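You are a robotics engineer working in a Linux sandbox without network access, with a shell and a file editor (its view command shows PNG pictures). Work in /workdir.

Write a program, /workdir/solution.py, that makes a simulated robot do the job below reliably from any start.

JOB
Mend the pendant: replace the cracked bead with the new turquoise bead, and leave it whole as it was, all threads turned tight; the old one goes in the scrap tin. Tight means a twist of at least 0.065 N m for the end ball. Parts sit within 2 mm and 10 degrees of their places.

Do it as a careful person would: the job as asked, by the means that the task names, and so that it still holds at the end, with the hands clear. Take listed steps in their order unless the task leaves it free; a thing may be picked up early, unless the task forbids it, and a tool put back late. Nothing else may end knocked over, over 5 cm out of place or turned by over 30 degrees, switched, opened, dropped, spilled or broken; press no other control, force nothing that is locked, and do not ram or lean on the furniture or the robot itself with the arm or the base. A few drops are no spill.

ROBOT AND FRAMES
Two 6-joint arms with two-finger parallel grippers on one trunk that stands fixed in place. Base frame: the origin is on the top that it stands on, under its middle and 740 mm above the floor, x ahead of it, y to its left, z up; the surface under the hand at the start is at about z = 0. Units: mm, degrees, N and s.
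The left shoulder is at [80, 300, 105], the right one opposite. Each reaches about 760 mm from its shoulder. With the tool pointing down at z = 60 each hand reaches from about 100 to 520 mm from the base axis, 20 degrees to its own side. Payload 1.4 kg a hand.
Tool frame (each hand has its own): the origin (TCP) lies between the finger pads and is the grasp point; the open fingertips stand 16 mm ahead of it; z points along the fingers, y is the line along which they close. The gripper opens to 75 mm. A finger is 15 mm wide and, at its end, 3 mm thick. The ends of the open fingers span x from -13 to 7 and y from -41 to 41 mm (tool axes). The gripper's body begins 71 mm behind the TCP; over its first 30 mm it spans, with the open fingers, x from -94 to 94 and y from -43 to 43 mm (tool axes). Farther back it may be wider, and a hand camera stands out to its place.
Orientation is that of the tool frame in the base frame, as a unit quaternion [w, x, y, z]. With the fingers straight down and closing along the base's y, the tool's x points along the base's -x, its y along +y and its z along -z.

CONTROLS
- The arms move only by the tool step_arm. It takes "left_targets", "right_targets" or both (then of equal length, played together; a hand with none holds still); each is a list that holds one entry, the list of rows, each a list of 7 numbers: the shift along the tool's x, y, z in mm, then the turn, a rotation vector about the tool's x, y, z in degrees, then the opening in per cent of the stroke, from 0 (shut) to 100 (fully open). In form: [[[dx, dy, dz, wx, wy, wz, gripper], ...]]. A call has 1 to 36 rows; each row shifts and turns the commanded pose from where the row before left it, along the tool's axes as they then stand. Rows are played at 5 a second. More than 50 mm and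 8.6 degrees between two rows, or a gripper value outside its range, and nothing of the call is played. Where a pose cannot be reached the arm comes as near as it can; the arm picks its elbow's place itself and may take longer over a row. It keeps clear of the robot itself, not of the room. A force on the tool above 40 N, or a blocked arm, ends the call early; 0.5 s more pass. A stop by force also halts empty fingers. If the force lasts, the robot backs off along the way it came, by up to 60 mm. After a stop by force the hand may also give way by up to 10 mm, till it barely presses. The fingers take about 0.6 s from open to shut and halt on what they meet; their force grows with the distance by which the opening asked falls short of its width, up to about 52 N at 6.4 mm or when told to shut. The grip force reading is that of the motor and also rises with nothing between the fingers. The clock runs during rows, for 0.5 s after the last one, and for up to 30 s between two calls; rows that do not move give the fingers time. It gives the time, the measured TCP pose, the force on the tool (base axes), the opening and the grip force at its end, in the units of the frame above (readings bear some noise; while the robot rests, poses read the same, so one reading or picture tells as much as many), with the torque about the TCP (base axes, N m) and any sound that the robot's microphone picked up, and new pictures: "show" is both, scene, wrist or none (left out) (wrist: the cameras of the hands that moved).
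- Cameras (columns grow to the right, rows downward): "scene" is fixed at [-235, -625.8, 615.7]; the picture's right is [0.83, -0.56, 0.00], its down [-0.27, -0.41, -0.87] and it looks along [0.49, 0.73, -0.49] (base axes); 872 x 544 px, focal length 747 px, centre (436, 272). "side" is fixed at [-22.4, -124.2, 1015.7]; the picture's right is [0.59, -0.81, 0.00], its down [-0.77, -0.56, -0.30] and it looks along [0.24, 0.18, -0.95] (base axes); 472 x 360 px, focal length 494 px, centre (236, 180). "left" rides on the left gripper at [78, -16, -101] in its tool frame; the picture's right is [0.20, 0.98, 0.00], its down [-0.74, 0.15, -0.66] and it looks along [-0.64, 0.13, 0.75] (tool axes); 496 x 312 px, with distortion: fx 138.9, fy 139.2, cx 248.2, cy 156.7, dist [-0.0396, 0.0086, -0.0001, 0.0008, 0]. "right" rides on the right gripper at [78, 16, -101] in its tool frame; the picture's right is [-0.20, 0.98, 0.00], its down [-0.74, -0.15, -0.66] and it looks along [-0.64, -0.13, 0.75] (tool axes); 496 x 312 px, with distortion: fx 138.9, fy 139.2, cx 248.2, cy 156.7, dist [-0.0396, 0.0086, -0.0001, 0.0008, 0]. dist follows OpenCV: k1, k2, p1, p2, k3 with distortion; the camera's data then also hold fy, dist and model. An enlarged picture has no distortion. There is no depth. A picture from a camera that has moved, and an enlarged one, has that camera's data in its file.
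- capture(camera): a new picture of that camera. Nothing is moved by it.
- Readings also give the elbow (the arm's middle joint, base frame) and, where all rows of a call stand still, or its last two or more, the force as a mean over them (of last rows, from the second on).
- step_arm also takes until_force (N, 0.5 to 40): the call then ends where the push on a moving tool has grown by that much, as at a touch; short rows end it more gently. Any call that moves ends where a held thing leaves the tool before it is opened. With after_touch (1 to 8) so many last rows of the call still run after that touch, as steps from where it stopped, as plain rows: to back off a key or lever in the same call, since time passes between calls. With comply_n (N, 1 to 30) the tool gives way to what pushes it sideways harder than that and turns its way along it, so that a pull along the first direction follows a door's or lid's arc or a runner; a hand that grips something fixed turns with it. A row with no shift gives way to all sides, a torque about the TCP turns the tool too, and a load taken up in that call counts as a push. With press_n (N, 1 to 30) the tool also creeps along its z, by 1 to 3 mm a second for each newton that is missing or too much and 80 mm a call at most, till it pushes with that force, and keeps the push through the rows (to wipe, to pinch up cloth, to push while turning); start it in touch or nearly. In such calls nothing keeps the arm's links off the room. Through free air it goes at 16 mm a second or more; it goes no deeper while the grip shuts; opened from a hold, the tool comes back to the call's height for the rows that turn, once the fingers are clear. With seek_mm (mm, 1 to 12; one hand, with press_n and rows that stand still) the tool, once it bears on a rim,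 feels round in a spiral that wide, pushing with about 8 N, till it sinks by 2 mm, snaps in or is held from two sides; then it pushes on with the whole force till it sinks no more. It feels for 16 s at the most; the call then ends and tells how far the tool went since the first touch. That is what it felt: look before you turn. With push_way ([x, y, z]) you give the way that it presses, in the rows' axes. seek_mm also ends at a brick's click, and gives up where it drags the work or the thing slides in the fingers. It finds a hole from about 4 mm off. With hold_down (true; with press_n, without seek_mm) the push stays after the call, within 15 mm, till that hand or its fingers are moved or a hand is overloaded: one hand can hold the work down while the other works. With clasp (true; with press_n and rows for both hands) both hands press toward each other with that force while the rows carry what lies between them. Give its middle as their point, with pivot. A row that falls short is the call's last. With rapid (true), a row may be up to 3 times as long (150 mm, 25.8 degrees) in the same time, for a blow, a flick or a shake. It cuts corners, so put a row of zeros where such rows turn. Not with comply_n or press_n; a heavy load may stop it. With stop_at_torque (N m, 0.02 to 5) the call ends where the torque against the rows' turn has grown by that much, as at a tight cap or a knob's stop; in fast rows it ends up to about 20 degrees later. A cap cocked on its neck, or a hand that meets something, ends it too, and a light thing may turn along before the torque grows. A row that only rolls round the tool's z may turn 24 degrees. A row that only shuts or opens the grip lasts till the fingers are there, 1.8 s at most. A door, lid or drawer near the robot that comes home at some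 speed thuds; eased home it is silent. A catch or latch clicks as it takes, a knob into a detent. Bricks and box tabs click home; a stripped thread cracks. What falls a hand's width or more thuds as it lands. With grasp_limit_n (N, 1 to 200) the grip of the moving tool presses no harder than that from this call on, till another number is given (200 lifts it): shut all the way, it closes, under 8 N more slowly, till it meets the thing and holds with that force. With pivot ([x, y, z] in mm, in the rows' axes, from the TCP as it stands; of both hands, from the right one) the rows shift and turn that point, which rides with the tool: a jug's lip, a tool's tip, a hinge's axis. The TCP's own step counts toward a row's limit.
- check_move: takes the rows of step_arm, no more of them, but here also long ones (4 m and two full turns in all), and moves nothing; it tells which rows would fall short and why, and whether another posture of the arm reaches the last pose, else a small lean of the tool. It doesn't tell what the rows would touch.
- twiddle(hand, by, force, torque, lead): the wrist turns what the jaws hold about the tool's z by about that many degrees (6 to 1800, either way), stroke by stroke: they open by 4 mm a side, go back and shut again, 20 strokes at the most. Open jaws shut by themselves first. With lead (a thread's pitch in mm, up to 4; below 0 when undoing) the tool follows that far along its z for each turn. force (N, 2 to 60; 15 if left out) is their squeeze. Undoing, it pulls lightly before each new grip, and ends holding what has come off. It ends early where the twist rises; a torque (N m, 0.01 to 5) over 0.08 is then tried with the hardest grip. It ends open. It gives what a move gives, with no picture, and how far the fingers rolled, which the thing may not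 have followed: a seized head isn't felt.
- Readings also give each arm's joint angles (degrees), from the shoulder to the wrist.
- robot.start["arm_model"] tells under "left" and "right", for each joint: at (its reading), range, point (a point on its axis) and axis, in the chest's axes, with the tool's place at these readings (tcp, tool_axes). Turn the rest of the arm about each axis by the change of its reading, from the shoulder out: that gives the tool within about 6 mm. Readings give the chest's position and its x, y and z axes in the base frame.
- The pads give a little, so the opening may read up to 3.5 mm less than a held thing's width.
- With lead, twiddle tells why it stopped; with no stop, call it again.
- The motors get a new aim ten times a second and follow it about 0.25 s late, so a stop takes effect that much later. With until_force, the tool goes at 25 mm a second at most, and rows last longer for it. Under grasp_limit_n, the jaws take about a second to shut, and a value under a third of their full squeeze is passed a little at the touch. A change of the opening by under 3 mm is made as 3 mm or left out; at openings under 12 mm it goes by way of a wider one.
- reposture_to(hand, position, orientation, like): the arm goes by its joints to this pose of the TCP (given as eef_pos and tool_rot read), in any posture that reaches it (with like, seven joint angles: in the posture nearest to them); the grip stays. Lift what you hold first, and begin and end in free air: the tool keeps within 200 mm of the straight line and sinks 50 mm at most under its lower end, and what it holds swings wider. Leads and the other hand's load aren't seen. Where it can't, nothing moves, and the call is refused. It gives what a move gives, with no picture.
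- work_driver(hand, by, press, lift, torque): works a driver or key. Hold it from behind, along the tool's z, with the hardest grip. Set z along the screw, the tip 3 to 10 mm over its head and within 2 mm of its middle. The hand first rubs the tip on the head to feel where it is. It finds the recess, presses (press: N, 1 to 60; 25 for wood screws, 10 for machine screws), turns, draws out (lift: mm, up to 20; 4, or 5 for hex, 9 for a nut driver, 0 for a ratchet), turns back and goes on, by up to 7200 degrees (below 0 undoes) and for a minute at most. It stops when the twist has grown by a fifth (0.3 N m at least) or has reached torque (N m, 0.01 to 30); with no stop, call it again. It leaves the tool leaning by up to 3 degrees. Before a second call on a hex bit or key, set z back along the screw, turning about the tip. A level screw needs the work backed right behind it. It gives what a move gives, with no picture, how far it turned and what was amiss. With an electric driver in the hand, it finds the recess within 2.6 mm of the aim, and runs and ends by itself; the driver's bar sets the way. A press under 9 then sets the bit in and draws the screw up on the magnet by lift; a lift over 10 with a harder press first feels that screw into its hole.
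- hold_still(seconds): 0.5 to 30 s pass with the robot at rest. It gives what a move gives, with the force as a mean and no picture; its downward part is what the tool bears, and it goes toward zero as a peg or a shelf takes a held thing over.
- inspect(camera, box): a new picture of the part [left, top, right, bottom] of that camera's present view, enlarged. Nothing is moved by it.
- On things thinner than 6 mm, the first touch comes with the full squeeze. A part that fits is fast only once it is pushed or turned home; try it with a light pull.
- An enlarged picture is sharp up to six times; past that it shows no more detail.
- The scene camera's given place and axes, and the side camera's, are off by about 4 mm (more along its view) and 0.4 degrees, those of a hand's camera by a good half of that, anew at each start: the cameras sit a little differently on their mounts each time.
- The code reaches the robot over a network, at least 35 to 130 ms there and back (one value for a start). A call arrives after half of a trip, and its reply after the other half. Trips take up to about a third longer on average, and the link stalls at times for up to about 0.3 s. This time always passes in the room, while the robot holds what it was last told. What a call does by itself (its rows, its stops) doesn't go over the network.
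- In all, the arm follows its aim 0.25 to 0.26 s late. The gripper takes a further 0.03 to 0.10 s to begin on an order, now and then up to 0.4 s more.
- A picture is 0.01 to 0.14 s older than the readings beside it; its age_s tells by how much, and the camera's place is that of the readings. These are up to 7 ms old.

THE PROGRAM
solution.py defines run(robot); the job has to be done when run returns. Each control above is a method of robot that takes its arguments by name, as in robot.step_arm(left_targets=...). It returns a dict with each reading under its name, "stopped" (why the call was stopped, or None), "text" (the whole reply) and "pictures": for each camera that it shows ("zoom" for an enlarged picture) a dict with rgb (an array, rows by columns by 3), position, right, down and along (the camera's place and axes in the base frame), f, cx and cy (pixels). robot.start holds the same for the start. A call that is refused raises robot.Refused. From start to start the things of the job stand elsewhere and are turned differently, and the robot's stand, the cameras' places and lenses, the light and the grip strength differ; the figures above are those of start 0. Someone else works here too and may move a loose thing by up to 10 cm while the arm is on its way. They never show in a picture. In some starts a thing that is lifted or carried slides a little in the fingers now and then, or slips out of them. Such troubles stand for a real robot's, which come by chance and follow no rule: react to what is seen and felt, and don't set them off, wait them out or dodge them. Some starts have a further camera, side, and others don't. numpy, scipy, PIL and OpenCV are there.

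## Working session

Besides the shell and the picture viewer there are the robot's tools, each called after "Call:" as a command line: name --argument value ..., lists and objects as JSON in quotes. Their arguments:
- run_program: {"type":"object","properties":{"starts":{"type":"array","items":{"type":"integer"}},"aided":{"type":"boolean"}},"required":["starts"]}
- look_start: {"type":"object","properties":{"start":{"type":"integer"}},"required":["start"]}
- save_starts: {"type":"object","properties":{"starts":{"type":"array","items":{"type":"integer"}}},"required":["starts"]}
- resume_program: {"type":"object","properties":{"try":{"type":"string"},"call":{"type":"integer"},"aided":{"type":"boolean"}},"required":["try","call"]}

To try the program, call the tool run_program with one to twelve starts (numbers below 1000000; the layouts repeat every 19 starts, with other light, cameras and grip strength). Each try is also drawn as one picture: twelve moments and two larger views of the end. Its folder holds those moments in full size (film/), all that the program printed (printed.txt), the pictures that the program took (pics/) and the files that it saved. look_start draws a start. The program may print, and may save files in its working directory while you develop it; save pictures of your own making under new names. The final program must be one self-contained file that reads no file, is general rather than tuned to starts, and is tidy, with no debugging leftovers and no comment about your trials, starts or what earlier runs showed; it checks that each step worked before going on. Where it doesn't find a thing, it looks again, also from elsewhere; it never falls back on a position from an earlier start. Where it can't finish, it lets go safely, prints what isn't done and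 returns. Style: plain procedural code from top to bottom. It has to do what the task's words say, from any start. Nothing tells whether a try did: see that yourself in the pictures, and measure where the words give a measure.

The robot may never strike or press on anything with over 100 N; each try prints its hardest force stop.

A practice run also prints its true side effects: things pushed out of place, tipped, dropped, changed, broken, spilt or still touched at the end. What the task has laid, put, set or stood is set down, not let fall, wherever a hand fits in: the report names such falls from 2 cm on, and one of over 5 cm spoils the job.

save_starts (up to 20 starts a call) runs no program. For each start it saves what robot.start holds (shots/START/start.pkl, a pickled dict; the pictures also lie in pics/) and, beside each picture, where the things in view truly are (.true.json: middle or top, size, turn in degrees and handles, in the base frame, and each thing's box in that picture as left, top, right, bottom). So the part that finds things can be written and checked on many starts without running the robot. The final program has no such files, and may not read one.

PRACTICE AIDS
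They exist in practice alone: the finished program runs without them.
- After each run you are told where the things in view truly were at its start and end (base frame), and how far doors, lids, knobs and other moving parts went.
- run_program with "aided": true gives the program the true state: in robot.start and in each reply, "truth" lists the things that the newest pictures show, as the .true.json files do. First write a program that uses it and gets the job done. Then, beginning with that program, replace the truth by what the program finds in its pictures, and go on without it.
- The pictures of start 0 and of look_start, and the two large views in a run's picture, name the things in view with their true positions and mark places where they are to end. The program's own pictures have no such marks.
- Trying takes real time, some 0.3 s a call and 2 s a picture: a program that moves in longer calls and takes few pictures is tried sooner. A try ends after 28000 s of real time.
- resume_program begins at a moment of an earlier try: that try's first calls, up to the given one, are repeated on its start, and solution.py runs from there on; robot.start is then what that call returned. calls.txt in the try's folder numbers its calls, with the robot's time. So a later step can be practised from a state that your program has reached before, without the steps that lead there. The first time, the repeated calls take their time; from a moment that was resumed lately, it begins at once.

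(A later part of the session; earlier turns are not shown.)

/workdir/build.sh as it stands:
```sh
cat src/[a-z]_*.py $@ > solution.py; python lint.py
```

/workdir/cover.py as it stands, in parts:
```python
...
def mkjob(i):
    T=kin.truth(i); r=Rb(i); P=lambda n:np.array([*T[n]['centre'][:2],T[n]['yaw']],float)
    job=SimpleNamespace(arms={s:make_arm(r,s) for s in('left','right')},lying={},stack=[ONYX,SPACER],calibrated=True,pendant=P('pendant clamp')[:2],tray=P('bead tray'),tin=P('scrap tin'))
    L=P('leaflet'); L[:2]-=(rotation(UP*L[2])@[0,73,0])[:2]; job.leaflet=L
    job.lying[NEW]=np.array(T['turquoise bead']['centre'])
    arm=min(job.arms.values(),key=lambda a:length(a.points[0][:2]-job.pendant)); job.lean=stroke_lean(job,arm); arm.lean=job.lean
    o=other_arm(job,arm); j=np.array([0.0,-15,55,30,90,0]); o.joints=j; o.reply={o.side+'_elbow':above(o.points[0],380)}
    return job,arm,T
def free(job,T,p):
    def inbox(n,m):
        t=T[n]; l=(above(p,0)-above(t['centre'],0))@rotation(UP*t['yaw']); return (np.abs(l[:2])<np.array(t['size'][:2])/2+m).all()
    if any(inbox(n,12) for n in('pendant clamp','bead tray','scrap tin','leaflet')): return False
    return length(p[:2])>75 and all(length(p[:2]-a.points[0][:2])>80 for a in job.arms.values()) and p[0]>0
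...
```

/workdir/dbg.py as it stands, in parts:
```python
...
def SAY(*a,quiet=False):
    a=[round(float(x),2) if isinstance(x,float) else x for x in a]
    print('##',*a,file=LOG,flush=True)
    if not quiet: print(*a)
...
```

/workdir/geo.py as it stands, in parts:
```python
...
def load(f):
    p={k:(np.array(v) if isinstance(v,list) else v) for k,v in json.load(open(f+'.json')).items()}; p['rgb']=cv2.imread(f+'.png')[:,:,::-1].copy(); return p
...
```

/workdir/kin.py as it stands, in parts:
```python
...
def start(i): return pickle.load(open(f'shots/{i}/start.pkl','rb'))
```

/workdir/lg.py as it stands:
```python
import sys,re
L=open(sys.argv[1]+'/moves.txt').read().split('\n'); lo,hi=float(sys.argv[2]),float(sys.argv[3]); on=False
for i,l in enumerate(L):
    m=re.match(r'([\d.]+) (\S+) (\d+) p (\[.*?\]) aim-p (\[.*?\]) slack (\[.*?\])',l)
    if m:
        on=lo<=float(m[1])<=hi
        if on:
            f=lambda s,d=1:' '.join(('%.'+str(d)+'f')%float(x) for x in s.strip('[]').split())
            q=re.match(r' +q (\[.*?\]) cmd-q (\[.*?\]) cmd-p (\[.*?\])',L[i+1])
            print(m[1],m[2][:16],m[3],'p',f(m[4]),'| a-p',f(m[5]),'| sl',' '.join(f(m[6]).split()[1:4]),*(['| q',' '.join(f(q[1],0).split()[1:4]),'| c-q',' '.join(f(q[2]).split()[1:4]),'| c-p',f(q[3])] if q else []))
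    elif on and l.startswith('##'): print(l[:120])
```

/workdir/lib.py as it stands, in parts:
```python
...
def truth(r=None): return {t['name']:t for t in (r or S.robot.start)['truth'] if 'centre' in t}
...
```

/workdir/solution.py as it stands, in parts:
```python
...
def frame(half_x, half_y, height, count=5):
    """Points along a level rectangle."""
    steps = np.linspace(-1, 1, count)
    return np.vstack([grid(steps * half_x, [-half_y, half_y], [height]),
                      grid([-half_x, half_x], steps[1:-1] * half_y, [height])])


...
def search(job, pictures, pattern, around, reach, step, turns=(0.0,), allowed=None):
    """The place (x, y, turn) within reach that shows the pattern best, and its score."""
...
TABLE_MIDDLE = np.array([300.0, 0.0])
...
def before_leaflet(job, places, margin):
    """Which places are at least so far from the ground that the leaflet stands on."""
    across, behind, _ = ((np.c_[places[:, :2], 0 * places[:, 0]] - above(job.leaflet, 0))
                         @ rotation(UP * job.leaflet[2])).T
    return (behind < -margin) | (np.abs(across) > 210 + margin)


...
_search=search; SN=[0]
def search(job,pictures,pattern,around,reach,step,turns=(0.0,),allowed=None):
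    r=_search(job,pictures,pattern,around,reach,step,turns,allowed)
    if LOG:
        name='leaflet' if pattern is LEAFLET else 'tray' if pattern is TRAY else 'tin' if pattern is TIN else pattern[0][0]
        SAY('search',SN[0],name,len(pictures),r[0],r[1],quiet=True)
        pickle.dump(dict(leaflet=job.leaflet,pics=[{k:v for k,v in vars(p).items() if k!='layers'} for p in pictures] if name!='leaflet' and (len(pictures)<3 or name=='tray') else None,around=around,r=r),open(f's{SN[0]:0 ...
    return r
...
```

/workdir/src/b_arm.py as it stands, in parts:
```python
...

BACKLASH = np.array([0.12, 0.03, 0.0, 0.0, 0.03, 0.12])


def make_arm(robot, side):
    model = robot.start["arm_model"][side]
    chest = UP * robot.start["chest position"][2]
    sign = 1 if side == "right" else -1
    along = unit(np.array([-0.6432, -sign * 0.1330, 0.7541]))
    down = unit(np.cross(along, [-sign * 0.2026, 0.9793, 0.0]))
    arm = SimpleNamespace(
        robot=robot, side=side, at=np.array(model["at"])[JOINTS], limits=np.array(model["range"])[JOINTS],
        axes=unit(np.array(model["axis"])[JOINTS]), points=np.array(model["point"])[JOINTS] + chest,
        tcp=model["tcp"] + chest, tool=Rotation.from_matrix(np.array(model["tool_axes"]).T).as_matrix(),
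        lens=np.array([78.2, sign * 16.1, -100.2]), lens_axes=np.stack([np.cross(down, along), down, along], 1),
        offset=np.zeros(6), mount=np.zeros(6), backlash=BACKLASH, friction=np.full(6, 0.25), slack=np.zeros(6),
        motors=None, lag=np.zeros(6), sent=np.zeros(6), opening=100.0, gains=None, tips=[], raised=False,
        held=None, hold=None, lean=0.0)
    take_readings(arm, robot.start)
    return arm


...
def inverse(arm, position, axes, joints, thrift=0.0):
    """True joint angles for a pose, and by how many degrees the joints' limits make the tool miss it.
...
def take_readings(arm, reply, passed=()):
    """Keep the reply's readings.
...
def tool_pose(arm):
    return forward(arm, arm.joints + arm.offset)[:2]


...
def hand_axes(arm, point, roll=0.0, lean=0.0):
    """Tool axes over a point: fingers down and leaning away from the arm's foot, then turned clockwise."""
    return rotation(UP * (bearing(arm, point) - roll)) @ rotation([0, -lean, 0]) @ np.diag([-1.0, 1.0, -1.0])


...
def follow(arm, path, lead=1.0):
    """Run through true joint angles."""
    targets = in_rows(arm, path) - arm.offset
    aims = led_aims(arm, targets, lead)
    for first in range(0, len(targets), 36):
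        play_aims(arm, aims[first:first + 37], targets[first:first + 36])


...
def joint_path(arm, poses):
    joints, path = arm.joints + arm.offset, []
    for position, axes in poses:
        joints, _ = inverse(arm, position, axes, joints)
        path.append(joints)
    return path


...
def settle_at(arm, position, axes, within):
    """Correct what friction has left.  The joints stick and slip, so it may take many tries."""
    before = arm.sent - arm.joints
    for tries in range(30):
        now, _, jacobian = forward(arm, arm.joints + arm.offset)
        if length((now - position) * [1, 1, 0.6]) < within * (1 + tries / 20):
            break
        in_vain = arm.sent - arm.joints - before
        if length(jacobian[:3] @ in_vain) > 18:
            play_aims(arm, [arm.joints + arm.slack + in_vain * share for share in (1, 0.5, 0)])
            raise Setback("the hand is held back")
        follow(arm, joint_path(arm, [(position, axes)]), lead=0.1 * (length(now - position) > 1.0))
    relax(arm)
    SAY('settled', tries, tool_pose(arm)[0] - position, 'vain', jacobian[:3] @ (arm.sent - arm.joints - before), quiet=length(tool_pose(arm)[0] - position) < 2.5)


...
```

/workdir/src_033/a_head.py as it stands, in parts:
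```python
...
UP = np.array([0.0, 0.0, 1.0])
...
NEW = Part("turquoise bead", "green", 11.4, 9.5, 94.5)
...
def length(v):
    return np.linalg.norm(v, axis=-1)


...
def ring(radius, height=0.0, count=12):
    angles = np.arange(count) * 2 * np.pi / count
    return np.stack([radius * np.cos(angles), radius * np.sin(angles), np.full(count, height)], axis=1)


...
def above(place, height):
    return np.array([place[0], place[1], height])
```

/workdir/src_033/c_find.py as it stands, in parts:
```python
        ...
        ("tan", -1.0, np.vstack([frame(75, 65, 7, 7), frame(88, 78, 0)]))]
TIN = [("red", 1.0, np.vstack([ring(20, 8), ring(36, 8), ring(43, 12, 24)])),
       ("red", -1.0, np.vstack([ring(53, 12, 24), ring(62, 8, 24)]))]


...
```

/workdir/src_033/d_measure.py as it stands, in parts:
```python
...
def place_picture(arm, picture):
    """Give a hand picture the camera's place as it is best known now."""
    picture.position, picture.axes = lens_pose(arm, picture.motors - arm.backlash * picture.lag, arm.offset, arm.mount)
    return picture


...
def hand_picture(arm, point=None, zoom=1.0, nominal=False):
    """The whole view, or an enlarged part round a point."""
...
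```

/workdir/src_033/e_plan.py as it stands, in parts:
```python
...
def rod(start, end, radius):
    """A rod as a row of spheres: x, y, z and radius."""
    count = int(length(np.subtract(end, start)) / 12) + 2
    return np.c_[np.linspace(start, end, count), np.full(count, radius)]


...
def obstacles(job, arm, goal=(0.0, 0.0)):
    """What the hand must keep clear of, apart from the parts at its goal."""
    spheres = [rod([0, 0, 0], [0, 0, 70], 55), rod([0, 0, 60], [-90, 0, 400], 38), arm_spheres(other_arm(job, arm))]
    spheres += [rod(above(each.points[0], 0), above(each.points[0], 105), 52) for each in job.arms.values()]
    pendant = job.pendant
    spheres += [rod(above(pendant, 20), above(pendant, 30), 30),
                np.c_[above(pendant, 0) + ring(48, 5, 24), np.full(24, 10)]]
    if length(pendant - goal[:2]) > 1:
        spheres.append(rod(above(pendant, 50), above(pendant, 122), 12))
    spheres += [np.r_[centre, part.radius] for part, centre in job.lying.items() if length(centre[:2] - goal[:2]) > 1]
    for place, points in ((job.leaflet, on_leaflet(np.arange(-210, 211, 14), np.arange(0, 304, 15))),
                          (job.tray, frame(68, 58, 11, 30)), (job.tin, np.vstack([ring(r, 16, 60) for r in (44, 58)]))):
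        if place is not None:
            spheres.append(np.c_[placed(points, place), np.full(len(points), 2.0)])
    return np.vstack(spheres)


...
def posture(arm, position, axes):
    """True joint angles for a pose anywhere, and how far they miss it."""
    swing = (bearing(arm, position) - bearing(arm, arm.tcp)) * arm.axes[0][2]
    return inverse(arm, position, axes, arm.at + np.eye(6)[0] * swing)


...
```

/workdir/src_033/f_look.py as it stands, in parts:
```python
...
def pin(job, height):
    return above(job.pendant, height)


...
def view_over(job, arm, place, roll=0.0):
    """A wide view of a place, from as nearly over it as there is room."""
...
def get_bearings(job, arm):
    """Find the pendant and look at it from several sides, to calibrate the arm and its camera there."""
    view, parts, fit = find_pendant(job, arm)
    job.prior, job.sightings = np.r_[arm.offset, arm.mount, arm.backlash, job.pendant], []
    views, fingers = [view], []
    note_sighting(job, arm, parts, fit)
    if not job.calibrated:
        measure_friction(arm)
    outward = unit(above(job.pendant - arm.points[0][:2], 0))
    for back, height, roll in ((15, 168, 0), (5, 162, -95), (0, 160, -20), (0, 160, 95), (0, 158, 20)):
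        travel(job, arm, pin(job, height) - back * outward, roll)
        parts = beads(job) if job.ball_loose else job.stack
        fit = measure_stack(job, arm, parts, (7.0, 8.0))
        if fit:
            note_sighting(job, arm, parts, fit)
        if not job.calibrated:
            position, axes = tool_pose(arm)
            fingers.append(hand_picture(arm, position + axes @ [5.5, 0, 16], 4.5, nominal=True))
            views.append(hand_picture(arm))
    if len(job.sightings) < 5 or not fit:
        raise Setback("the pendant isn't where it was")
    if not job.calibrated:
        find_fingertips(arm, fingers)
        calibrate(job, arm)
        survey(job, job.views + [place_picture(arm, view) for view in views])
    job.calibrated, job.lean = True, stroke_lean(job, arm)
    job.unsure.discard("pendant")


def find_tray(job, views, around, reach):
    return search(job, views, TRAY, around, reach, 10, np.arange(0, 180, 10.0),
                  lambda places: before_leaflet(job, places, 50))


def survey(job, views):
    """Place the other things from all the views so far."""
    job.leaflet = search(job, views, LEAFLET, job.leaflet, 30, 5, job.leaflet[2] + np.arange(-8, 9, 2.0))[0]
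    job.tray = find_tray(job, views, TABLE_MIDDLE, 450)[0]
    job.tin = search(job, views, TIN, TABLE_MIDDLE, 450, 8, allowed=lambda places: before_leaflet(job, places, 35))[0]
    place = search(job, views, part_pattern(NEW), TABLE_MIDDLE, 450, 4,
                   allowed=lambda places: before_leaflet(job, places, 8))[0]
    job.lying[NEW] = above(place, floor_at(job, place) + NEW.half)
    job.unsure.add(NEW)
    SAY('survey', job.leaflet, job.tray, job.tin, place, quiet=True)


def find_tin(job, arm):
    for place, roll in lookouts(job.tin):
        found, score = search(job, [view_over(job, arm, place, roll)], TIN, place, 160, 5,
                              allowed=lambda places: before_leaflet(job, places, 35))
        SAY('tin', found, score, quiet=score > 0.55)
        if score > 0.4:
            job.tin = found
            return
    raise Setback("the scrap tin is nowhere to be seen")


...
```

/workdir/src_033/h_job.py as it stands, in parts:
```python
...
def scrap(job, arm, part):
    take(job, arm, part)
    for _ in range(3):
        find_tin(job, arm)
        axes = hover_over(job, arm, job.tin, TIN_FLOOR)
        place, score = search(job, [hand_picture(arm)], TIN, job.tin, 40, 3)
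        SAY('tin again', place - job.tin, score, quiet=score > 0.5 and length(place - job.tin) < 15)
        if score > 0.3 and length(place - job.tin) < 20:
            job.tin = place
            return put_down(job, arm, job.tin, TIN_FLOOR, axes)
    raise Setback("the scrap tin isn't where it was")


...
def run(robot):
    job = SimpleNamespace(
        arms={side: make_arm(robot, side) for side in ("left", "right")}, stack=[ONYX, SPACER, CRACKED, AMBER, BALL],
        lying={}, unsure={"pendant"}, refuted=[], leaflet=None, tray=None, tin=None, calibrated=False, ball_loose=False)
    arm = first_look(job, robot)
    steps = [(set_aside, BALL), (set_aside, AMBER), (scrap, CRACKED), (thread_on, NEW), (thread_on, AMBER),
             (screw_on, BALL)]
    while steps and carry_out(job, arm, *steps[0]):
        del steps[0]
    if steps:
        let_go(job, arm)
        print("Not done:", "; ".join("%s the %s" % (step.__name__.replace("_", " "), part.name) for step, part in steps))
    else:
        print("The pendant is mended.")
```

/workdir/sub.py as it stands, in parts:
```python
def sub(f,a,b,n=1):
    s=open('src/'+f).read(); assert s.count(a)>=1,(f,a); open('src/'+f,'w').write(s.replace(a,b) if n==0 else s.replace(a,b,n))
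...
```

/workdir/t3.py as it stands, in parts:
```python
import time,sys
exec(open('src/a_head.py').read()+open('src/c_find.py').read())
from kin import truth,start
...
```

```bash
cd /workdir; cat > /tmp/s.py <<'EOF'
import pickle,numpy as np,glob
np.set_printoptions(precision=1,suppress=True,linewidth=200)
for tag in('far','pin'):
  for d in sorted(glob.glob('runs/034_*')):
    try: R=pickle.load(open(d+'/'+tag+'.pkl','rb'))
    except Exception: continue
    print(tag,d[-7:],' | '.join('%4.1f %.1f %.1f t%.1f'%(np.mean([min(r[0],30) for r in v]),np.sqrt(np.mean([r[2][:2]@r[2][:2] for r in v])),np.sqrt(np.mean([r[2][2]**2 for r in v])),np.mean([r[3] for r in v])) for v in R))
EOF
python /tmp/s.py; python lg.py runs/034_start42 62 93 | cut -c1-170
```

```text
far _start1  2.2 0.5 0.5 t0.2 |  1.7 0.5 0.5 t0.3 |  1.3 0.9 0.7 t0.5 |  2.3 0.6 0.6 t0.6 |  3.3 0.4 0.8 t0.4
far start23  9.5 4.3 19.9 t1.5 | 10.8 2.5 10.0 t1.3 |  6.7 0.8 2.7 t0.5 | 19.0 1.6 10.8 t1.2 | 13.5 3.5 21.2 t1.4
far start25  9.0 1.3 3.3 t0.4 |  3.5 0.7 2.0 t0.5 |  4.2 0.9 3.7 t1.2 |  6.8 0.7 1.2 t0.9 |  4.3 0.7 1.5 t0.5
far _start3  7.2 0.9 0.7 t0.3 |  2.8 0.7 1.5 t0.8 |  2.7 0.9 1.6 t1.4 |  4.5 0.8 1.1 t1.1 |  3.3 0.5 1.1 t1.1
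far _start4 13.0 3.3 11.5 t0.9 | 13.7 2.6 6.4 t0.9 |  8.3 1.9 5.1 t0.9 | 21.2 5.5 31.7 t2.8 | 14.2 7.5 23.7 t3.1
far start42 17.3 7.7 24.4 t2.1 | 18.3 5.5 21.0 t2.6 |  3.8 1.0 2.5 t0.9 | 15.3 2.8 15.0 t1.7 | 19.2 5.4 10.6 t2.2
far start44  9.3 1.5 3.6 t0.5 |  4.2 1.0 2.1 t1.6 |  5.0 0.6 1.4 t1.2 |  8.8 1.0 2.9 t1.1 |  5.3 0.7 2.2 t1.4
far _start6 10.2 1.2 1.2 t0.3 |  4.2 1.2 2.6 t0.6 |  6.3 1.7 3.4 t0.4 |  5.8 0.7 1.0 t0.9 | 10.2 0.8 1.5 t0.6
far _start8  4.5 0.5 1.0 t0.2 |  3.7 0.4 1.9 t0.3 |  2.0 0.7 1.0 t0.5 |  4.2 0.4 0.5 t0.5 |  5.3 1.2 1.4 t0.4
pin _start1  6.5 0.3 0.3 t0.2 |  5.5 0.5 0.5 t0.3 |  7.3 0.3 0.4 t0.3 |  4.5 0.4 0.3 t0.3 |  4.8 0.3 0.3 t0.4
pin start23 10.7 0.4 0.7 t0.2 | 11.8 0.5 0.5 t0.2 | 10.7 0.5 1.0 t0.3 |  7.0 0.4 0.4 t0.3 |  7.3 0.6 0.7 t0.5
pin start25  6.7 0.5 0.6 t0.2 |  3.8 0.3 0.3 t0.3 |  7.8 0.4 0.3 t0.2 |  5.5 0.2 0.4 t0.3 |  7.5 0.3 0.4 t0.4
pin _start3 11.3 0.4 0.6 t0.2 |  7.8 0.3 0.3 t0.2 |  4.0 0.3 0.2 t0.4 |  5.7 0.3 0.4 t0.6 |  7.2 0.4 0.3 t0.7
pin _start4 11.3 0.7 0.6 t0.1 |  8.5 0.4 0.5 t0.3 |  7.2 0.4 0.2 t0.2 | 10.8 0.6 0.4 t0.4 |  6.5 0.5 0.3 t0.5
pin start42 11.8 0.5 0.5 t0.2 |  9.3 0.5 0.9 t0.3 |  9.2 0.3 0.5 t0.2 | 10.5 0.4 0.8 t0.4 | 12.7 0.5 0.8 t0.5
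pin start44  3.5 0.4 0.5 t0.3 |  7.8 0.4 0.4 t0.2 |  4.8 0.4 0.5 t0.3 |  5.7 0.4 0.5 t0.3 |  6.8 0.3 0.5 t0.3
pin _start6 11.5 0.4 0.3 t0.2 |  7.0 0.3 0.4 t0.2 |  7.8 0.5 0.3 t0.3 |  9.2 0.6 0.7 t0.3 |  6.3 0.6 0.2 t0.3
pin _start8  5.3 0.4 0.3 t0.2 |  4.5 0.5 0.4 t0.3 |  6.7 0.4 0.8 t0.4 |  2.7 0.5 0.7 t0.4 |  6.2 0.4 0.4 t0.4
62.8 travel<step 20 p 582.0 49.1 71.2 | a-p -1.4 -1.6 -6.5 | sl 1.7 -2.1 1.2 | q 65 19 65 | c-q 3.5 -5.5 3.0 | c-p -0.0 -0.7 -5.9
64.0 line_to<trial<st 3 p 580.5 48.1 58.2 | a-p -0.1 -0.7 2.2 | sl 2.1 -4.9 2.6 | q 66 20 65 | c-q 3.0 -6.0 3.4 | c-p 0.6 -1.3 0.6
65.2 line_to<trial<st 2 p 582.2 47.5 63.9 | a-p -0.2 3.4 -9.4 | sl 0.7 0.5 -0.1 | q 66 18 65 | c-q 6.0 -6.0 6.0 | c-p 1.2 1.8 -4.4
66.0 settle2<trial<st 1 p 581.9 48.5 62.2 | a-p 0.9 3.4 -8.6 | sl 0.5 0.9 -0.5 | q 66 18 66 | c-q 6.0 -6.0 6.0 | c-p 1.1 2.4 -7.8
66.7 settle2<trial<st 1 p 581.9 48.5 60.7 | a-p 1.0 3.5 -6.8 | sl 0.4 0.6 -0.3 | q 66 19 65 | c-q 6.0 -6.0 5.8 | c-p 0.7 3.2 -9.7
67.5 settle2<trial<st 1 p 581.5 49.6 56.5 | a-p 1.5 2.6 -2.5 | sl 0.2 0.1 -0.2 | q 66 19 65 | c-q 5.1 -6.0 4.7 | c-p 0.9 2.7 -7.5
68.3 settle2<trial<st 1 p 581.5 49.4 57.9 | a-p 1.3 1.4 0.6 | sl -1.6 3.2 -1.8 | q 68 16 67 | c-q 0.0 0.0 0.0 | c-p 1.1 1.4 -4.7
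69.1 relax<settle2<tr 1 p 581.2 49.8 57.0 | a-p 0.9 0.8 2.7 | sl -0.8 1.1 -0.6 | q 68 15 68 | c-q 0.0 0.0 0.0 | c-p 0.6 0.3 -2.5
70.1 settle2<trial<st 2 p 580.4 50.2 55.2 | a-p 1.6 0.3 4.5 | sl -0.8 0.8 -0.6 | q 68 15 68 | c-q 0.0 0.0 0.0 | c-p 1.7 0.3 -0.4
## far 0 4 [-0.43  1.02 -1.68] [-1.22  1.44 -3.5 ] 0.78
71.7 line_to<trial<st 5 p 579.1 50.9 67.6 | a-p 0.5 0.9 5.5 | sl -1.1 0.9 -0.4 | q 67 14 69 | c-q 0.0 0.0 0.0 | c-p 1.1 0.1 0.7
72.9 line_to<trial<st 3 p 583.7 48.6 74.0 | a-p -4.6 3.6 -16.1 | sl 8.5 -14.3 8.1 | q 64 19 65 | c-q 1.8 0.2 0.8 | c-p -3.9 3.2 -19.8
73.6 settle2<trial<st 1 p 573.7 53.5 46.0 | a-p 5.0 -0.9 10.8 | sl -0.8 -0.5 -0.7 | q 66 20 66 | c-q 0.2 0.4 -0.4 | c-p 1.0 1.5 -3.6
74.4 settle2<trial<st 1 p 577.8 51.4 49.0 | a-p 2.9 0.4 18.4 | sl -1.4 -0.9 0.3 | q 66 20 65 | c-q -0.8 -0.3 0.1 | c-p 1.8 1.0 9.4
75.7 settle2<trial<st 2 p 572.6 53.7 34.2 | a-p 8.1 -1.9 33.3 | sl -1.2 -4.2 1.1 | q 66 24 64 | c-q 1.1 -1.3 0.8 | c-p 0.1 1.5 -4.5
76.5 relax<settle2<tr 1 p 569.9 54.9 21.8 | a-p 3.6 -0.3 14.8 | sl -0.4 -2.3 1.1 | q 66 26 63 | c-q 1.9 0.6 0.6 | c-p -6.1 5.1 -21.9
77.4 settle2<trial<st 2 p 569.9 55.0 21.9 | a-p 3.6 -0.4 14.7 | sl -0.4 -2.3 1.1 | q 66 26 63 | c-q 1.9 0.6 0.6 | c-p -6.0 5.4 -21.9
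## far 1 99 [ -9.22   3.93 -40.31] [ -9.2    3.97 -40.25] 5.32
80.6 line_to<trial<st 13 p 574.7 52.6 35.7 | a-p 8.6 -0.7 36.3 | sl -4.5 2.0 -2.2 | q 71 13 70 | c-q -1.1 0.7 -0.6 | c-p 3.6 1.4 9.6
## 80.6 37.1 [574.66  52.64  35.72] turqu(582, 50, 16)y-84t0
81.6 relax<recover 1 p 577.4 51.4 39.5 | a-p -1.9 2.8 -2.0 | sl 2.9 -5.6 3.6 | q 68 19 66 | c-q 3.5 -1.4 2.3 | c-p -8.0 6.7 -28.9
82.5 set_fingers<reco 2 p 574.1 52.9 29.9 | a-p 1.4 1.3 7.6 | sl 2.2 -6.2 3.3 | q 69 19 66 | c-q 2.8 -2.0 1.9 | c-p -4.2 5.2 -18.4
88.8 line_to<lift<rec 28 p 564.0 58.6 135.2 | a-p 0.1 1.5 23.6 | sl -6.5 8.2 -4.7 | q 60 14 73 | c-q 0.0 0.0 0.0 | c-p -0.2 2.0 9.3
## 88.8 37.1 [563.98  58.65 135.16] turqu(582, 50, 16)y-84t0
89.7 relax<recover 1 p 564.5 58.3 135.3 | a-p -0.4 1.1 1.6 | sl 1.1 -2.8 1.6 | q 58 16 72 | c-q 0.0 0.0 0.0 | c-p -1.6 1.0 -12.9
90.9 set_fingers<reco 2 p 561.9 59.7 126.1 | a-p 2.2 -0.3 10.8 | sl -0.0 -2.1 0.4 | q 60 16 73 | c-q 0.0 0.0 0.0 | c-p 1.6 0.5 -3.2
92.1 line_to<lift<rec 9 p 562.2 59.5 125.2 | a-p -3.5 2.8 38.4 | sl -5.8 3.3 -1.5 | q 58 19 71 | c-q -0.1 -4.3 4.0 | c-p -2.2 2.0 34.7
## 92.1 37.1 [562.23  59.46 125.25] turqu(582, 50, 16)y-84t0
92.9 relax<recover 1 p 562.7 59.3 101.9 | a-p -0.3 1.1 25.1 | sl -3.6 1.9 -1.0 | q 61 18 72 | c-q -0.5 -1.4 0.0 | c-p 0.9 0.6 21.3
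```

```bash
cd /workdir && sh build.sh dbg.py && cat > /tmp/r.py <<'EOF'
import sys; sys.path.insert(0,'/workdir')
from cover import *
for i in (4,6,3,8,10):
    job,arm,T=mkjob(i); c=job.lying[NEW]
    if i==4: print(arm.limits)
    print(i,'reach',length(c[:2]-arm.points[0][:2]),'pendant',length(job.pendant-arm.points[0][:2]),job.lean)
    for lean in range(0,50,5):
        s='  lean %d'%lean
        for roll in (0,45,90):
            ax=hand_axes(arm,c,roll,lean); p=c-8*ax[:,2]
            r=[posture(arm,p+UP*h,ax) for h in (0,35)]
            s+='   r%d: elbow %.0f %.0f miss %.1f'%(roll,r[0][0][2],r[1][0][2],r[1][1])
        ax=hand_axes(arm,pin(job,0),0,lean); r=posture(arm,pin(job,150),ax)
        print(s,'  pin',r[0].round(0),round(r[1],1))
        if r[0][2]>200: break
EOF
python /tmp/r.py | head -36
```

```text
[[-148.  173.]
 [ -88.  118.]
 [   2.  175.]
 [ -88.   88.]
 [   2.  178.]
 [-118.  118.]]
4 reach 578.7780230796604 pendant 400.2811511925087 4.0
  lean 0   r0: elbow 18 18 miss 34.1   r45: elbow 19 18 miss 30.4   r90: elbow 27 21 miss 23.0   pin [20. 36. 51. 86. 90. -0.] 6.8
  lean 5   r0: elbow 18 18 miss 27.9   r45: elbow 18 18 miss 26.1   r90: elbow 19 18 miss 20.5   pin [20. 36. 51. 86. 90. -0.] 1.9
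  lean 10   r0: elbow 18 18 miss 21.8   r45: elbow 18 18 miss 21.7   r90: elbow 5 18 miss 20.3   pin [20. 31. 58. 81. 90. -0.] 0.0
  lean 15   r0: elbow 18 18 miss 15.7   r45: elbow 18 18 miss 17.4   r90: elbow 5 4 miss 20.8   pin [20. 25. 67. 73. 90. -0.] 0.0
  lean 20   r0: elbow 22 18 miss 9.5   r45: elbow 18 18 miss 13.0   r90: elbow 6 4 miss 20.8   pin [20. 20. 75. 65. 90. -0.] 0.0
  lean 25   r0: elbow 14 14 miss 2.9   r45: elbow 22 18 miss 8.7   r90: elbow 8 7 miss 22.7   pin [20. 15. 83. 57. 90. -0.] 0.0
  lean 30   r0: elbow 47 36 miss 0.0   r45: elbow 14 17 miss 3.8   r90: elbow 12 8 miss 22.1   pin [20. 10. 90. 50. 90. -0.] 0.0
  lean 35   r0: elbow 61 54 miss 0.0   r45: elbow 36 14 miss 0.3   r90: elbow 18 9 miss 21.6   pin [20.  6. 97. 42. 90. -0.] 0.0
  lean 40   r0: elbow 72 66 miss 0.0   r45: elbow 49 40 miss 0.0   r90: elbow 19 6 miss 23.0   pin [ 20.   2. 104.  35.  90.  -0.] 0.0
  lean 45   r0: elbow 81 76 miss 0.0   r45: elbow 59 52 miss 0.0   r90: elbow 22 18 miss 21.3   pin [ 20.  -2. 110.  27.  90.  -0.] 0.0
6 reach 508.84673527497455 pendant 280.6153951585693 0.0
  lean 0   r0: elbow 25 4 miss 15.9   r45: elbow 15 17 miss 9.6   r90: elbow 27 29 miss 3.5   pin [76. 12. 86. 82. 90. -0.] 0.0
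  lean 5   r0: elbow 22 4 miss 9.7   r45: elbow 15 17 miss 6.0   r90: elbow 27 29 miss 3.5   pin [76.  7. 91. 77. 90. -0.] 0.0
  lean 10   r0: elbow 25 14 miss 2.3   r45: elbow 25 18 miss 2.4   r90: elbow 28 30 miss 3.5   pin [76.  2. 95. 72. 90. -0.] 0.0
  lean 15   r0: elbow 49 38 miss 0.0   r45: elbow 44 30 miss 0.0   r90: elbow 28 30 miss 3.6   pin [ 76.  -2. 100.  67.  90.  -0.] 0.0
  lean 20   r0: elbow 62 55 miss 0.0   r45: elbow 55 46 miss 0.0   r90: elbow 29 30 miss 3.9   pin [ 76.  -7. 105.  62.  90.  -0.] 0.0
  lean 25   r0: elbow 73 67 miss 0.0   r45: elbow 63 56 miss 0.0   r90: elbow 29 31 miss 4.2   pin [ 76. -11. 110.  56.  90.  -0.] 0.0
  lean 30   r0: elbow 82 77 miss 0.0   r45: elbow 71 65 miss 0.0   r90: elbow 30 32 miss 4.6   pin [ 76. -16. 115.  51.  90.  -0.] 0.0
  lean 35   r0: elbow 90 86 miss 0.0   r45: elbow 77 72 miss 0.0   r90: elbow 31 32 miss 5.1   pin [ 76. -21. 120.  46.  90.  -0.] 0.0
  lean 40   r0: elbow 98 94 miss 0.0   r45: elbow 83 78 miss 0.0   r90: elbow 32 33 miss 5.7   pin [ 76. -25. 125.  40.  90.  -0.] 0.0
  lean 45   r0: elbow 105 101 miss 0.0   r45: elbow 89 84 miss 0.0   r90: elbow 33 34 miss 6.5   pin [ 76. -29. 130.  35.  90.  -0.] 0.0
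3 reach 480.3675675979801 pendant 279.8303057211638 0.0
  lean 0   r0: elbow 22 24 miss 7.0   r45: elbow 27 29 miss 4.6   r90: elbow 51 41 miss 0.0   pin [66. 12. 86. 82. 90.  0.] 0.0
  lean 5   r0: elbow 33 24 miss 1.9   r45: elbow 40 29 miss 1.0   r90: elbow 51 41 miss 0.0   pin [66.  7. 91. 77. 90.  0.] 0.0
  lean 10   r0: elbow 51 41 miss 0.0   r45: elbow 51 41 miss 0.0   r90: elbow 51 41 miss 0.0   pin [66.  2. 96. 72. 90.  0.] 0.0
  lean 15   r0: elbow 64 56 miss 0.0   r45: elbow 61 53 miss 0.0   r90: elbow 51 41 miss 0.0   pin [ 66.  -2. 101.  67.  90.   0.] 0.0
  lean 20   r0: elbow 74 68 miss 0.0   r45: elbow 68 61 miss 0.0   r90: elbow 51 41 miss 0.1   pin [ 66.  -7. 105.  62.  90.   0.] 0.0
  lean 25   r0: elbow 83 78 miss 0.0   r45: elbow 75 69 miss 0.0   r90: elbow 50 41 miss 0.6   pin [ 66. -12. 110.  56.  90.   0.] 0.0
  lean 30   r0: elbow 91 86 miss 0.0   r45: elbow 81 76 miss 0.0   r90: elbow 48 42 miss 1.1   pin [ 66. -16. 115.  51.  90.   0.] 0.0
```

```bash
cd /workdir && python - <<'EOF'
import pickle,cv2,numpy as np,glob
f=sorted(glob.glob('runs/033_start21/s*_tray.pkl'))[0]
d=pickle.load(open(f,'rb')); P=d['pics']; print(f,len(P))
ims=[cv2.resize(p['rgb'],(744,468),interpolation=cv2.INTER_CUBIC) for p in P[-6:-2]]
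cv2.imwrite('tmp/a.png',np.vstack([np.hstack(ims[:2]),np.hstack(ims[2:4])])[:,:,::-1])
EOF
```

```text
runs/033_start21/s04_tray.pkl 8
```

View /workdir/tmp/a.png

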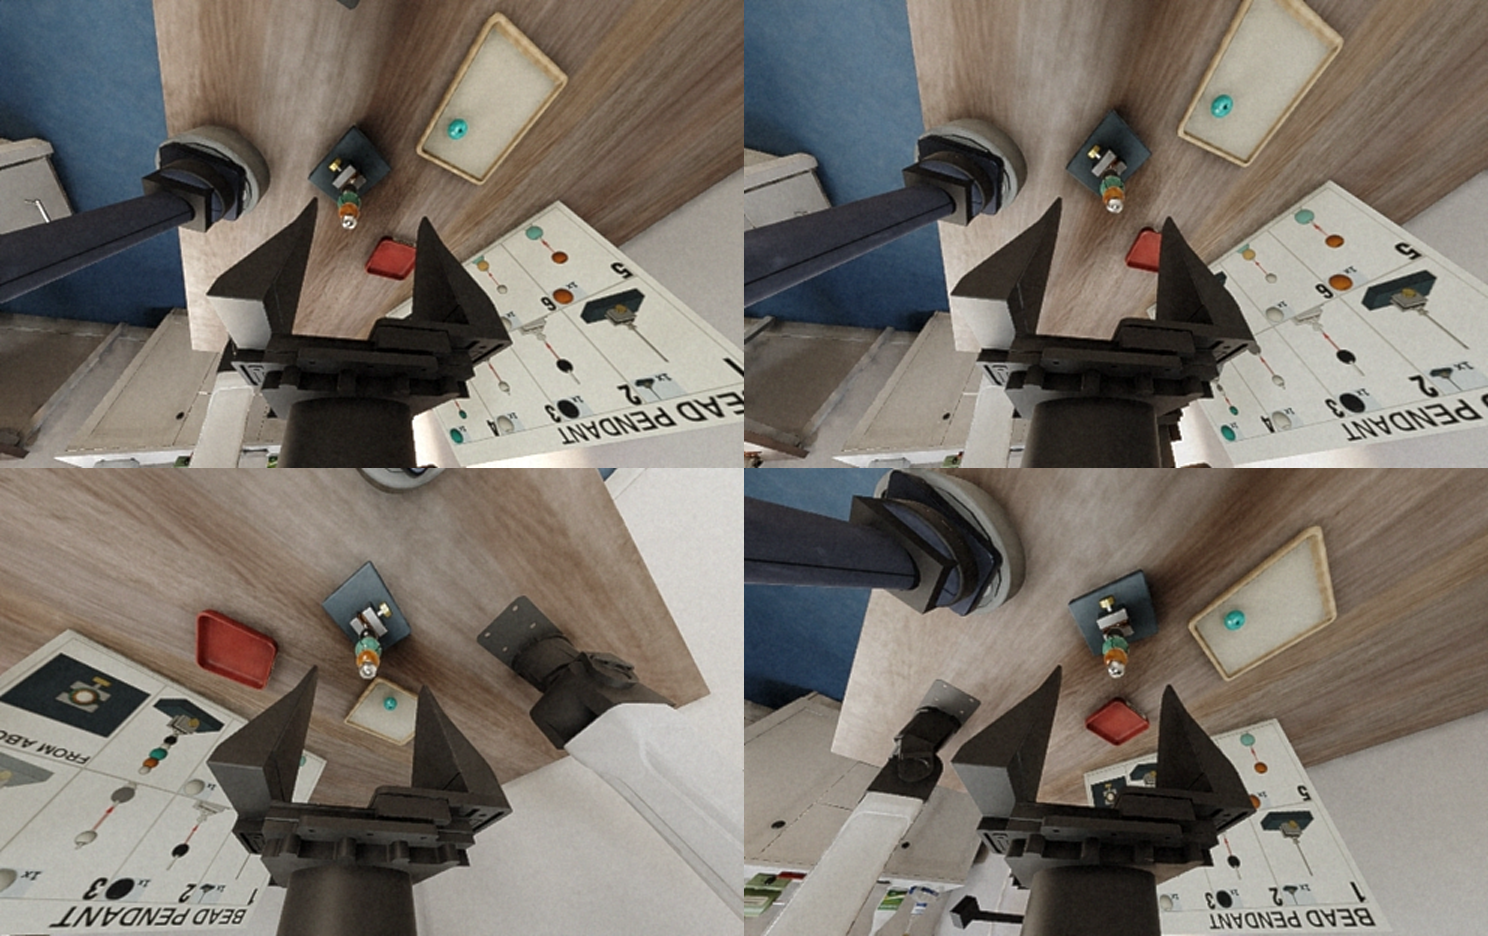

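```bash
cd /workdir && cat > /tmp/y.py <<'EOF'
import sys; sys.path.insert(0,'/workdir')
import pickle,glob,re,kin,solution as S
from solution import *
S.LOG=None
TIN2=[("red", 1.0, np.vstack([frame(20,20,6,3), frame(34,34,8), frame(40,40,14,7)])),("red", -1.0, np.vstack([frame(51,51,12,7), frame(60,60,8,7)]))]
CL=[("slate",1.0,np.vstack([frame(41,31,12,7),frame(34,25,14)])),("slate",-1.0,np.vstack([frame(51,41,8,7),frame(60,50,8,7)]))]
for d in sorted(glob.glob('runs/029_*')+glob.glob('runs/030_*')+glob.glob('runs/034_*')):
    n=int(re.search(r'start(\d+)',d)[1]); T=kin.truth(n%19)
    f=sorted(glob.glob(d+'/s*_tray.pkl'))[0]; D=pickle.load(open(f,'rb'))
    V=[SimpleNamespace(**p,layers={}) for p in D['pics']]; job=SimpleNamespace(leaflet=D['leaflet'])
    tin=pickle.load(open(sorted(glob.glob(d+'/s*_tin.pkl'))[0],'rb'))['r']
    t,s=S._search(job,V,TIN2,TABLE_MIDDLE,450,8,np.arange(0,90,15.),allowed=lambda places: before_leaflet(job, places, 35))
    m=open(d+'/moves.txt').read()
    pend=pickle.load(open(sorted(glob.glob(d+'/s*_dark.pkl'))[1],'rb'))['r'][0]
    c,s2=S._search(job,V[-6:],CL,pend,12,4,np.arange(0,180,10.))
    w=lambda a,p:(a+p/2)%p-p/2
    print(n,'tin',(t-tin[0])[:2].round(0),'yaw %.0f s %.2f was %.2f'%(w(t[2]-T['scrap tin']['yaw'],90),s,tin[1]),' clamp',(c-pend)[:2].round(0),'yaw %.0f s %.2f'%(w(c[2]-T['pendant clamp']['yaw'],180),s2),'tray yaw %.0f'%w(D['r'][0][2]-T['bead tray']['yaw'],180))
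EOF
cd /workdir && time python /tmp/y.py
```

```text
11 tin [-1.  2.] yaw 1 s 0.84 was 0.64  clamp [-7. 10.] yaw 0 s 0.68 tray yaw 2
12 tin [-1.  0.] yaw -1 s 0.60 was 0.41  clamp [-4.  8.] yaw 1 s 0.38 tray yaw -0
13 tin [-2. -1.] yaw -1 s 0.90 was 0.71  clamp [-6. -3.] yaw 2 s 0.78 tray yaw 1
14 tin [-2. -1.] yaw 2 s 0.87 was 0.69  clamp [  8. -12.] yaw 4 s 0.69 tray yaw -0
15 tin [2. 0.] yaw -2 s 0.81 was 0.67  clamp [ 4. 14.] yaw -1 s 0.69 tray yaw -2
16 tin [-2. -1.] yaw -0 s 0.85 was 0.66  clamp [  3. -12.] yaw 0 s 0.77 tray yaw -2
17 tin [-2.  2.] yaw -3 s 0.82 was 0.69  clamp [ 6. 10.] yaw 0 s 0.79 tray yaw 0
18 tin [-4.  0.] yaw -0 s 0.83 was 0.72  clamp [ 10. -12.] yaw 2 s 0.48 tray yaw -2
19 tin [-4. -2.] yaw 2 s 0.79 was 0.66  clamp [  3. -16.] yaw -12 s 0.60 tray yaw 0
20 tin [2. 0.] yaw 1 s 0.91 was 0.69  clamp [10. -6.] yaw 2 s 0.57 tray yaw 0
21 tin [0. 3.] yaw 3 s 0.84 was 0.70  clamp [ 2. 16.] yaw -0 s 0.55 tray yaw 0
23 tin [-2.  2.] yaw -2 s 0.82 was 0.67  clamp [6. 1.] yaw 2 s 0.59 tray yaw 2
24 tin [-2. -1.] yaw 0 s 0.87 was 0.67  clamp [10. -4.] yaw -0 s 0.71 tray yaw -2
25 tin [-2. -2.] yaw 2 s 0.86 was 0.68  clamp [ 4. 16.] yaw 7 s 0.58 tray yaw 0
26 tin [0. 0.] yaw 0 s 0.60 was 0.51  clamp [-1. -4.] yaw 12 s 0.24 tray yaw 4
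27 tin [-4. -2.] yaw -0 s 0.88 was 0.72  clamp [ 3. -4.] yaw -2 s 0.76 tray yaw -2
28 tin [-3.  1.] yaw 2 s 0.83 was 0.68  clamp [ -1. -15.] yaw -3 s 0.27 tray yaw -0
29 tin [-2.  0.] yaw -0 s 0.72 was 0.62  clamp [-12. -12.] yaw -0 s 0.65 tray yaw -0
1 tin [-2.  2.] yaw -0 s 0.86 was 0.67  clamp [ 6. -3.] yaw -0 s 0.19 tray yaw -1
23 tin [-4.  2.] yaw -4 s 0.83 was 0.67  clamp [ 5. -0.] yaw 0 s 0.59 tray yaw -0
25 tin [-1. -4.] yaw -2 s 0.88 was 0.70  clamp [ 4. 16.] yaw 4 s 0.63 tray yaw 2
3 tin [-1. -2.] yaw -0 s 0.85 was 0.69  clamp [-2.  5.] yaw -2 s 0.76 tray yaw -1
4 tin [1. 1.] yaw -0 s 0.84 was 0.64  clamp [2. 2.] yaw 2 s 0.60 tray yaw -0
42 tin [-4.  1.] yaw -0 s 0.87 was 0.67  clamp [12. -3.] yaw -2 s 0.66 tray yaw -0
44 tin [ 2. -4.] yaw 0 s 0.82 was 0.63  clamp [ 4. 16.] yaw 9 s 0.59 tray yaw 2
6 tin [-4. -1.] yaw 0 s 0.74 was 0.58  clamp [ 6. 12.] yaw 4 s 0.63 tray yaw 0
8 tin [-1.  0.] yaw 2 s 0.83 was 0.67  clamp [ 3. -4.] yaw -1 s 0.78 tray yaw -1
real	2m3.359s
user	1m55.213s
sys	0m6.:00s
```

```bash
cd /workdir && cat > /tmp/e.py <<'EOF'
from sub import *
sub('c_find.py','''TIN = [("red", 1.0, np.vstack([ring(20, 8), ring(36, 8), ring(43, 12, 24)])),
       ("red", -1.0, np.vstack([ring(53, 12, 24), ring(62, 8, 24)]))]
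''','''TIN = [("red", 1.0, np.vstack([frame(20, 20, 6, 3), frame(34, 34, 8), frame(40, 40, 14, 7)])),
       ("red", -1.0, np.vstack([frame(51, 51, 12, 7), frame(60, 60, 8, 7)]))]
CLAMP = [("slate", 1.0, np.vstack([frame(41, 31, 12, 7), frame(34, 25, 14)])),
         ("slate", -1.0, np.vstack([frame(51, 41, 8, 7), frame(60, 50, 8, 7)]))]
''')
sub('e_plan.py','''    pendant = job.pendant
    spheres += [rod(above(pendant, 20), above(pendant, 30), 30),
                np.c_[above(pendant, 0) + ring(48, 5, 24), np.full(24, 10)]]
    if length(pendant - goal[:2]) > 1:
        spheres.append(rod(above(pendant, 50), above(pendant, 122), 12))
''','''    spheres.append(rod(above(job.pendant, 20), above(job.pendant, 30), 30))
    if length(job.pendant - goal[:2]) > 1:
        spheres.append(rod(above(job.pendant, 50), above(job.pendant, 122), 12))
''')
sub('e_plan.py','''                          (job.tray, frame(68, 58, 11, 30)), (job.tin, np.vstack([ring(r, 16, 60) for r in (44, 58)]))):''',
'''                          (job.tray, frame(68, 58, 11, 30)), (job.tin, frame(44, 44, 16, 20)),
                          (job.clamp, frame(44, 34, 12, 20))):''')
sub('f_look.py','''def survey(job, views):''','''def search_tin(job, views, around, reach):
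    return search(job, views, TIN, around, reach, 8, np.arange(0, 90, 15.0),
                  lambda places: before_leaflet(job, places, 35))


def survey(job, views):''')
sub('f_look.py','def find_tray(','def search_tray(')
sub('f_look.py','find_tray(job','search_tray(job',0)
sub('f_look.py','''    job.tin = search(job, views, TIN, TABLE_MIDDLE, 450, 8, allowed=lambda places: before_leaflet(job, places, 35))[0]
''','''    job.tin = search_tin(job, views, TABLE_MIDDLE, 450)[0]
''')
sub('f_look.py','''        found, score = search(job, [view_over(job, arm, place, roll)], TIN, place, 160, 5,
                              allowed=lambda places: before_leaflet(job, places, 35))
''','''        found, score = search_tin(job, [view_over(job, arm, place, roll)], place, 160)
''')
sub('f_look.py','''        if not job.calibrated:
            position, axes = tool_pose(arm)
            fingers.append(hand_picture(arm, position + axes @ [5.5, 0, 16], 4.5, nominal=True))
            views.append(hand_picture(arm))
''','''        if not job.calibrated:
            position, axes = tool_pose(arm)
            fingers.append(hand_picture(arm, position + axes @ [5.5, 0, 16], 4.5, nominal=True))
        views.append(hand_picture(arm))
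''')
sub('f_look.py','''    job.calibrated, job.lean = True''','''    views = [place_picture(arm, view) for view in views]
    job.clamp = search(job, views, CLAMP, job.pendant, 0, 2, np.arange(0, 180, 10.0))[0]
    SAY('clamp', job.clamp, job.pendant, quiet=True)
    if not job.calibrated:
        survey(job, job.views + views)
    job.calibrated, job.lean = True''')
sub('f_look.py','''        survey(job, job.views + [place_picture(arm, view) for view in views])
''','')
sub('h_job.py','''        place, score = search(job, [hand_picture(arm)], TIN, job.tin, 40, 3)
''','''        place, score = search_tin(job, [hand_picture(arm)], job.tin, 40)
''')
sub('h_job.py','length(place - job.tin)','length((place - job.tin)[:2])',0)
sub('h_job.py','''lying={}, unsure={"pendant"}, refuted=[], leaflet=None, tray=None, tin=None, calibrated=False, ball_loose=False)''',
'''lying={}, unsure={"pendant"}, refuted=[], leaflet=None, tray=None, tin=None, clamp=None, calibrated=False,
        ball_loose=False)''')
# settle
sub('b_arm.py','''        follow(arm, joint_path(arm, [(position, axes)]), lead=0.1 * (length(now - position) > 1.0))
''','''        follow(arm, [inverse(arm, position, axes, arm.joints + arm.offset, thrift=0.1)[0]], lead=0.0)
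''')
sub('b_arm.py','''    take_readings(arm, robot.start)
''','''    arm.limits[2, 0] = LEAST_BEND
    take_readings(arm, robot.start)
''')
sub('b_arm.py','''0.03, 0.12])
''','''0.03, 0.12])
LEAST_BEND = 42.0    # with a straighter elbow the hand can't be steered finely
''')
EOF
python /tmp/e.py && sed -i "s/tin=P('scrap tin'))/tin=P('scrap tin'),clamp=P('pendant clamp'))/; s/inbox(n,12)/inbox(n,M)/; s/^S.SAY=/M=float(sys.argv[1]) if len(sys.argv)>1 else 12\nS.SAY=/; s/Pool(8)/Pool(2)/" cover.py && sh build.sh dbg.py && grep -n "limits" src/b_arm.py && time python cover.py 15
```

```text
14:        robot=robot, side=side, at=np.array(model["at"])[JOINTS], limits=np.array(model["range"])[JOINTS],
21:    arm.limits[2, 0] = LEAST_BEND
41:    """True joint angles for a pose, and by how many degrees the joints' limits make the tool miss it.
45:    low, high = arm.limits.T + arm.offset + [[1.5], [-1.5]]
0 [116.  39.] [array([215.,  45.]), array([200., -15.])] [4, 3, 0] [0, 2, 0]
1 [261. 102.] [array([200.,  15.]), array([170., 105.])] [2, 1, 2] [0, 2, 2]
2 [144.  61.] [array([230.,  45.]), array([275.,  75.])] [3, 2, 2] [3, 3, 3]
3 [173. -44.] [array([260., -60.]), array([260.,   0.])] [1, 6, 1] [0, 2, 6]
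4 [435. 160.] [array([350., 210.]), array([320., 165.])] [2, 1, 8] [0, 1, 8]
5 [151.  97.] [array([245.,  75.]), array([245., 135.])] [2, 4, 4] [2, 0, 4]
6 [129. -28.] [array([215.,   0.]), array([230., -60.])] [2, 1, 0] [0, 0, 10]
7 [251.  89.] [array([335.,  60.]), array([170., 120.])] [2, 0, 1] [1, 0, 3]
8 [172. -25.] [array([260., -60.]), array([275.,   0.])] [3, 3, 1] [2, 1, 5]
9 [109.  38.] [array([200.,  45.]), array([215., -15.])] [1, 2, 2] [1, 0, 0]
10 [  81. -119.] [array([ 170., -120.]), array([200., -60.])] [1, 2, 0] [0, 0, 3]
11 [214.  25.] [array([305.,  15.]), array([305.,  60.])] [1, 2, 2] [1, 2, 2]
12 [260.  36.] [array([350.,  30.]), array([185.,  75.])] [0, 3, 2] [0, 1, 2]
13 [146.  58.] [array([245.,  60.]), array([230., 120.])] [0, 1, 0] [0, 0, 2]
14 [119. 118.] [array([215.,  60.]), array([215., 120.])] [0, 0, 1] [0, 0, 0]
15 [131.  69.] [array([230.,  90.]), array([200., 135.])] [4, 0, 3] [2, 2, 0]
16 [219.  51.] [array([305.,  60.]), array([155., 150.])] [1, 3, 2] [0, 0, 1]
17 [131.  76.] [array([215.,  75.]), array([275.,  90.])] [2, 2, 4] [1, 2, 0]
18 [212.  41.] [array([305.,  60.]), array([305., -15.])] [2, 4, 1] [0, 1, 3]
0.15935672514619884 0.12573099415204678
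[[   0.      0.    173.6    -3.13   71.36   75.      0.     -3.47]
 [   0.      0.    207.5   -13.3   105.39    0.      0.     -9.35]
 [   0.      0.    163.21   -0.87   61.79   22.5     0.     -2.  ]
 [   0.      0.    188.8   -19.31   93.27   90.      0.     -5.  ]
 [   0.      1.    211.61   65.32   99.17   15.      0.     -0.6 ]
 [   0.      1.    170.38   34.3    54.58   -7.5     0.     -6.61]
 [   0.      1.    206.38   37.21   90.4    67.5     0.     -2.45]
 [   1.      0.    157.06   93.44  104.29   67.5     0.      0.07]
 [   1.      0.    274.08   33.82   69.43  -15.      0.     -1.95]
 [   1.      1.    203.28   12.63  106.39    0.      0.     -6.9 ]
 [   1.      2.    171.6   103.94   89.42    0.      0.     -9.35]
 [   1.      2.    205.94  121.5    58.41   97.5     0.     -1.61]
 [   2.      0.    273.17   79.45  130.48    0.      0.     -9.35]
 [   2.      0.    271.88   75.71  128.72    0.      0.     -9.35]
 [   2.      0.    257.87   97.07  119.45    7.5    15.     -0.46]
 [   2.      1.    275.19   -3.72  146.28    0.      0.     -2.  ]
 [   2.      1.    226.34   33.01   86.97   45.      0.     -1.39]
 [   2.      2.    276.68   95.87  137.19 -105.      0.      0.5 ]
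 [   2.      2.    152.99  123.93   63.57  -90.      0.     -2.  ]
 [   3.      0.    240.33    2.69   81.93  -75.      0.     -2.  ]
 [   3.      1.    245.62  -50.59   72.92  -52.5     0.     -1.91]
 [   3.      1.    230.82  -61.88   60.52   22.5     0.     -1.31]
 [   3.      1.    270.5   -68.89  100.63  105.      0.     -0.75]
 [   3.      1.    220.78   54.82  109.76  -30.      0.     -1.  ]
 [   3.      1.    195.01   24.6    72.05  -52.5     0.      0.56]
 [   3.      1.    245.36  -52.4    72.84  -52.5     0.     -2.62]
 [   3.      2.    126.83  226.63  274.54  -45.     40.      0.41]
 [   4.      0.    296.24  167.02  138.93  105.      4.     -2.35]
 [   4.      0.    321.35  161.11  113.66    0.      4.     -9.35]
 [   4.      1.    386.16  125.89   59.57   67.5     4.     -1.72]]
real	1m35.119s
user	3m1.921s
sys	0m0.333s
```

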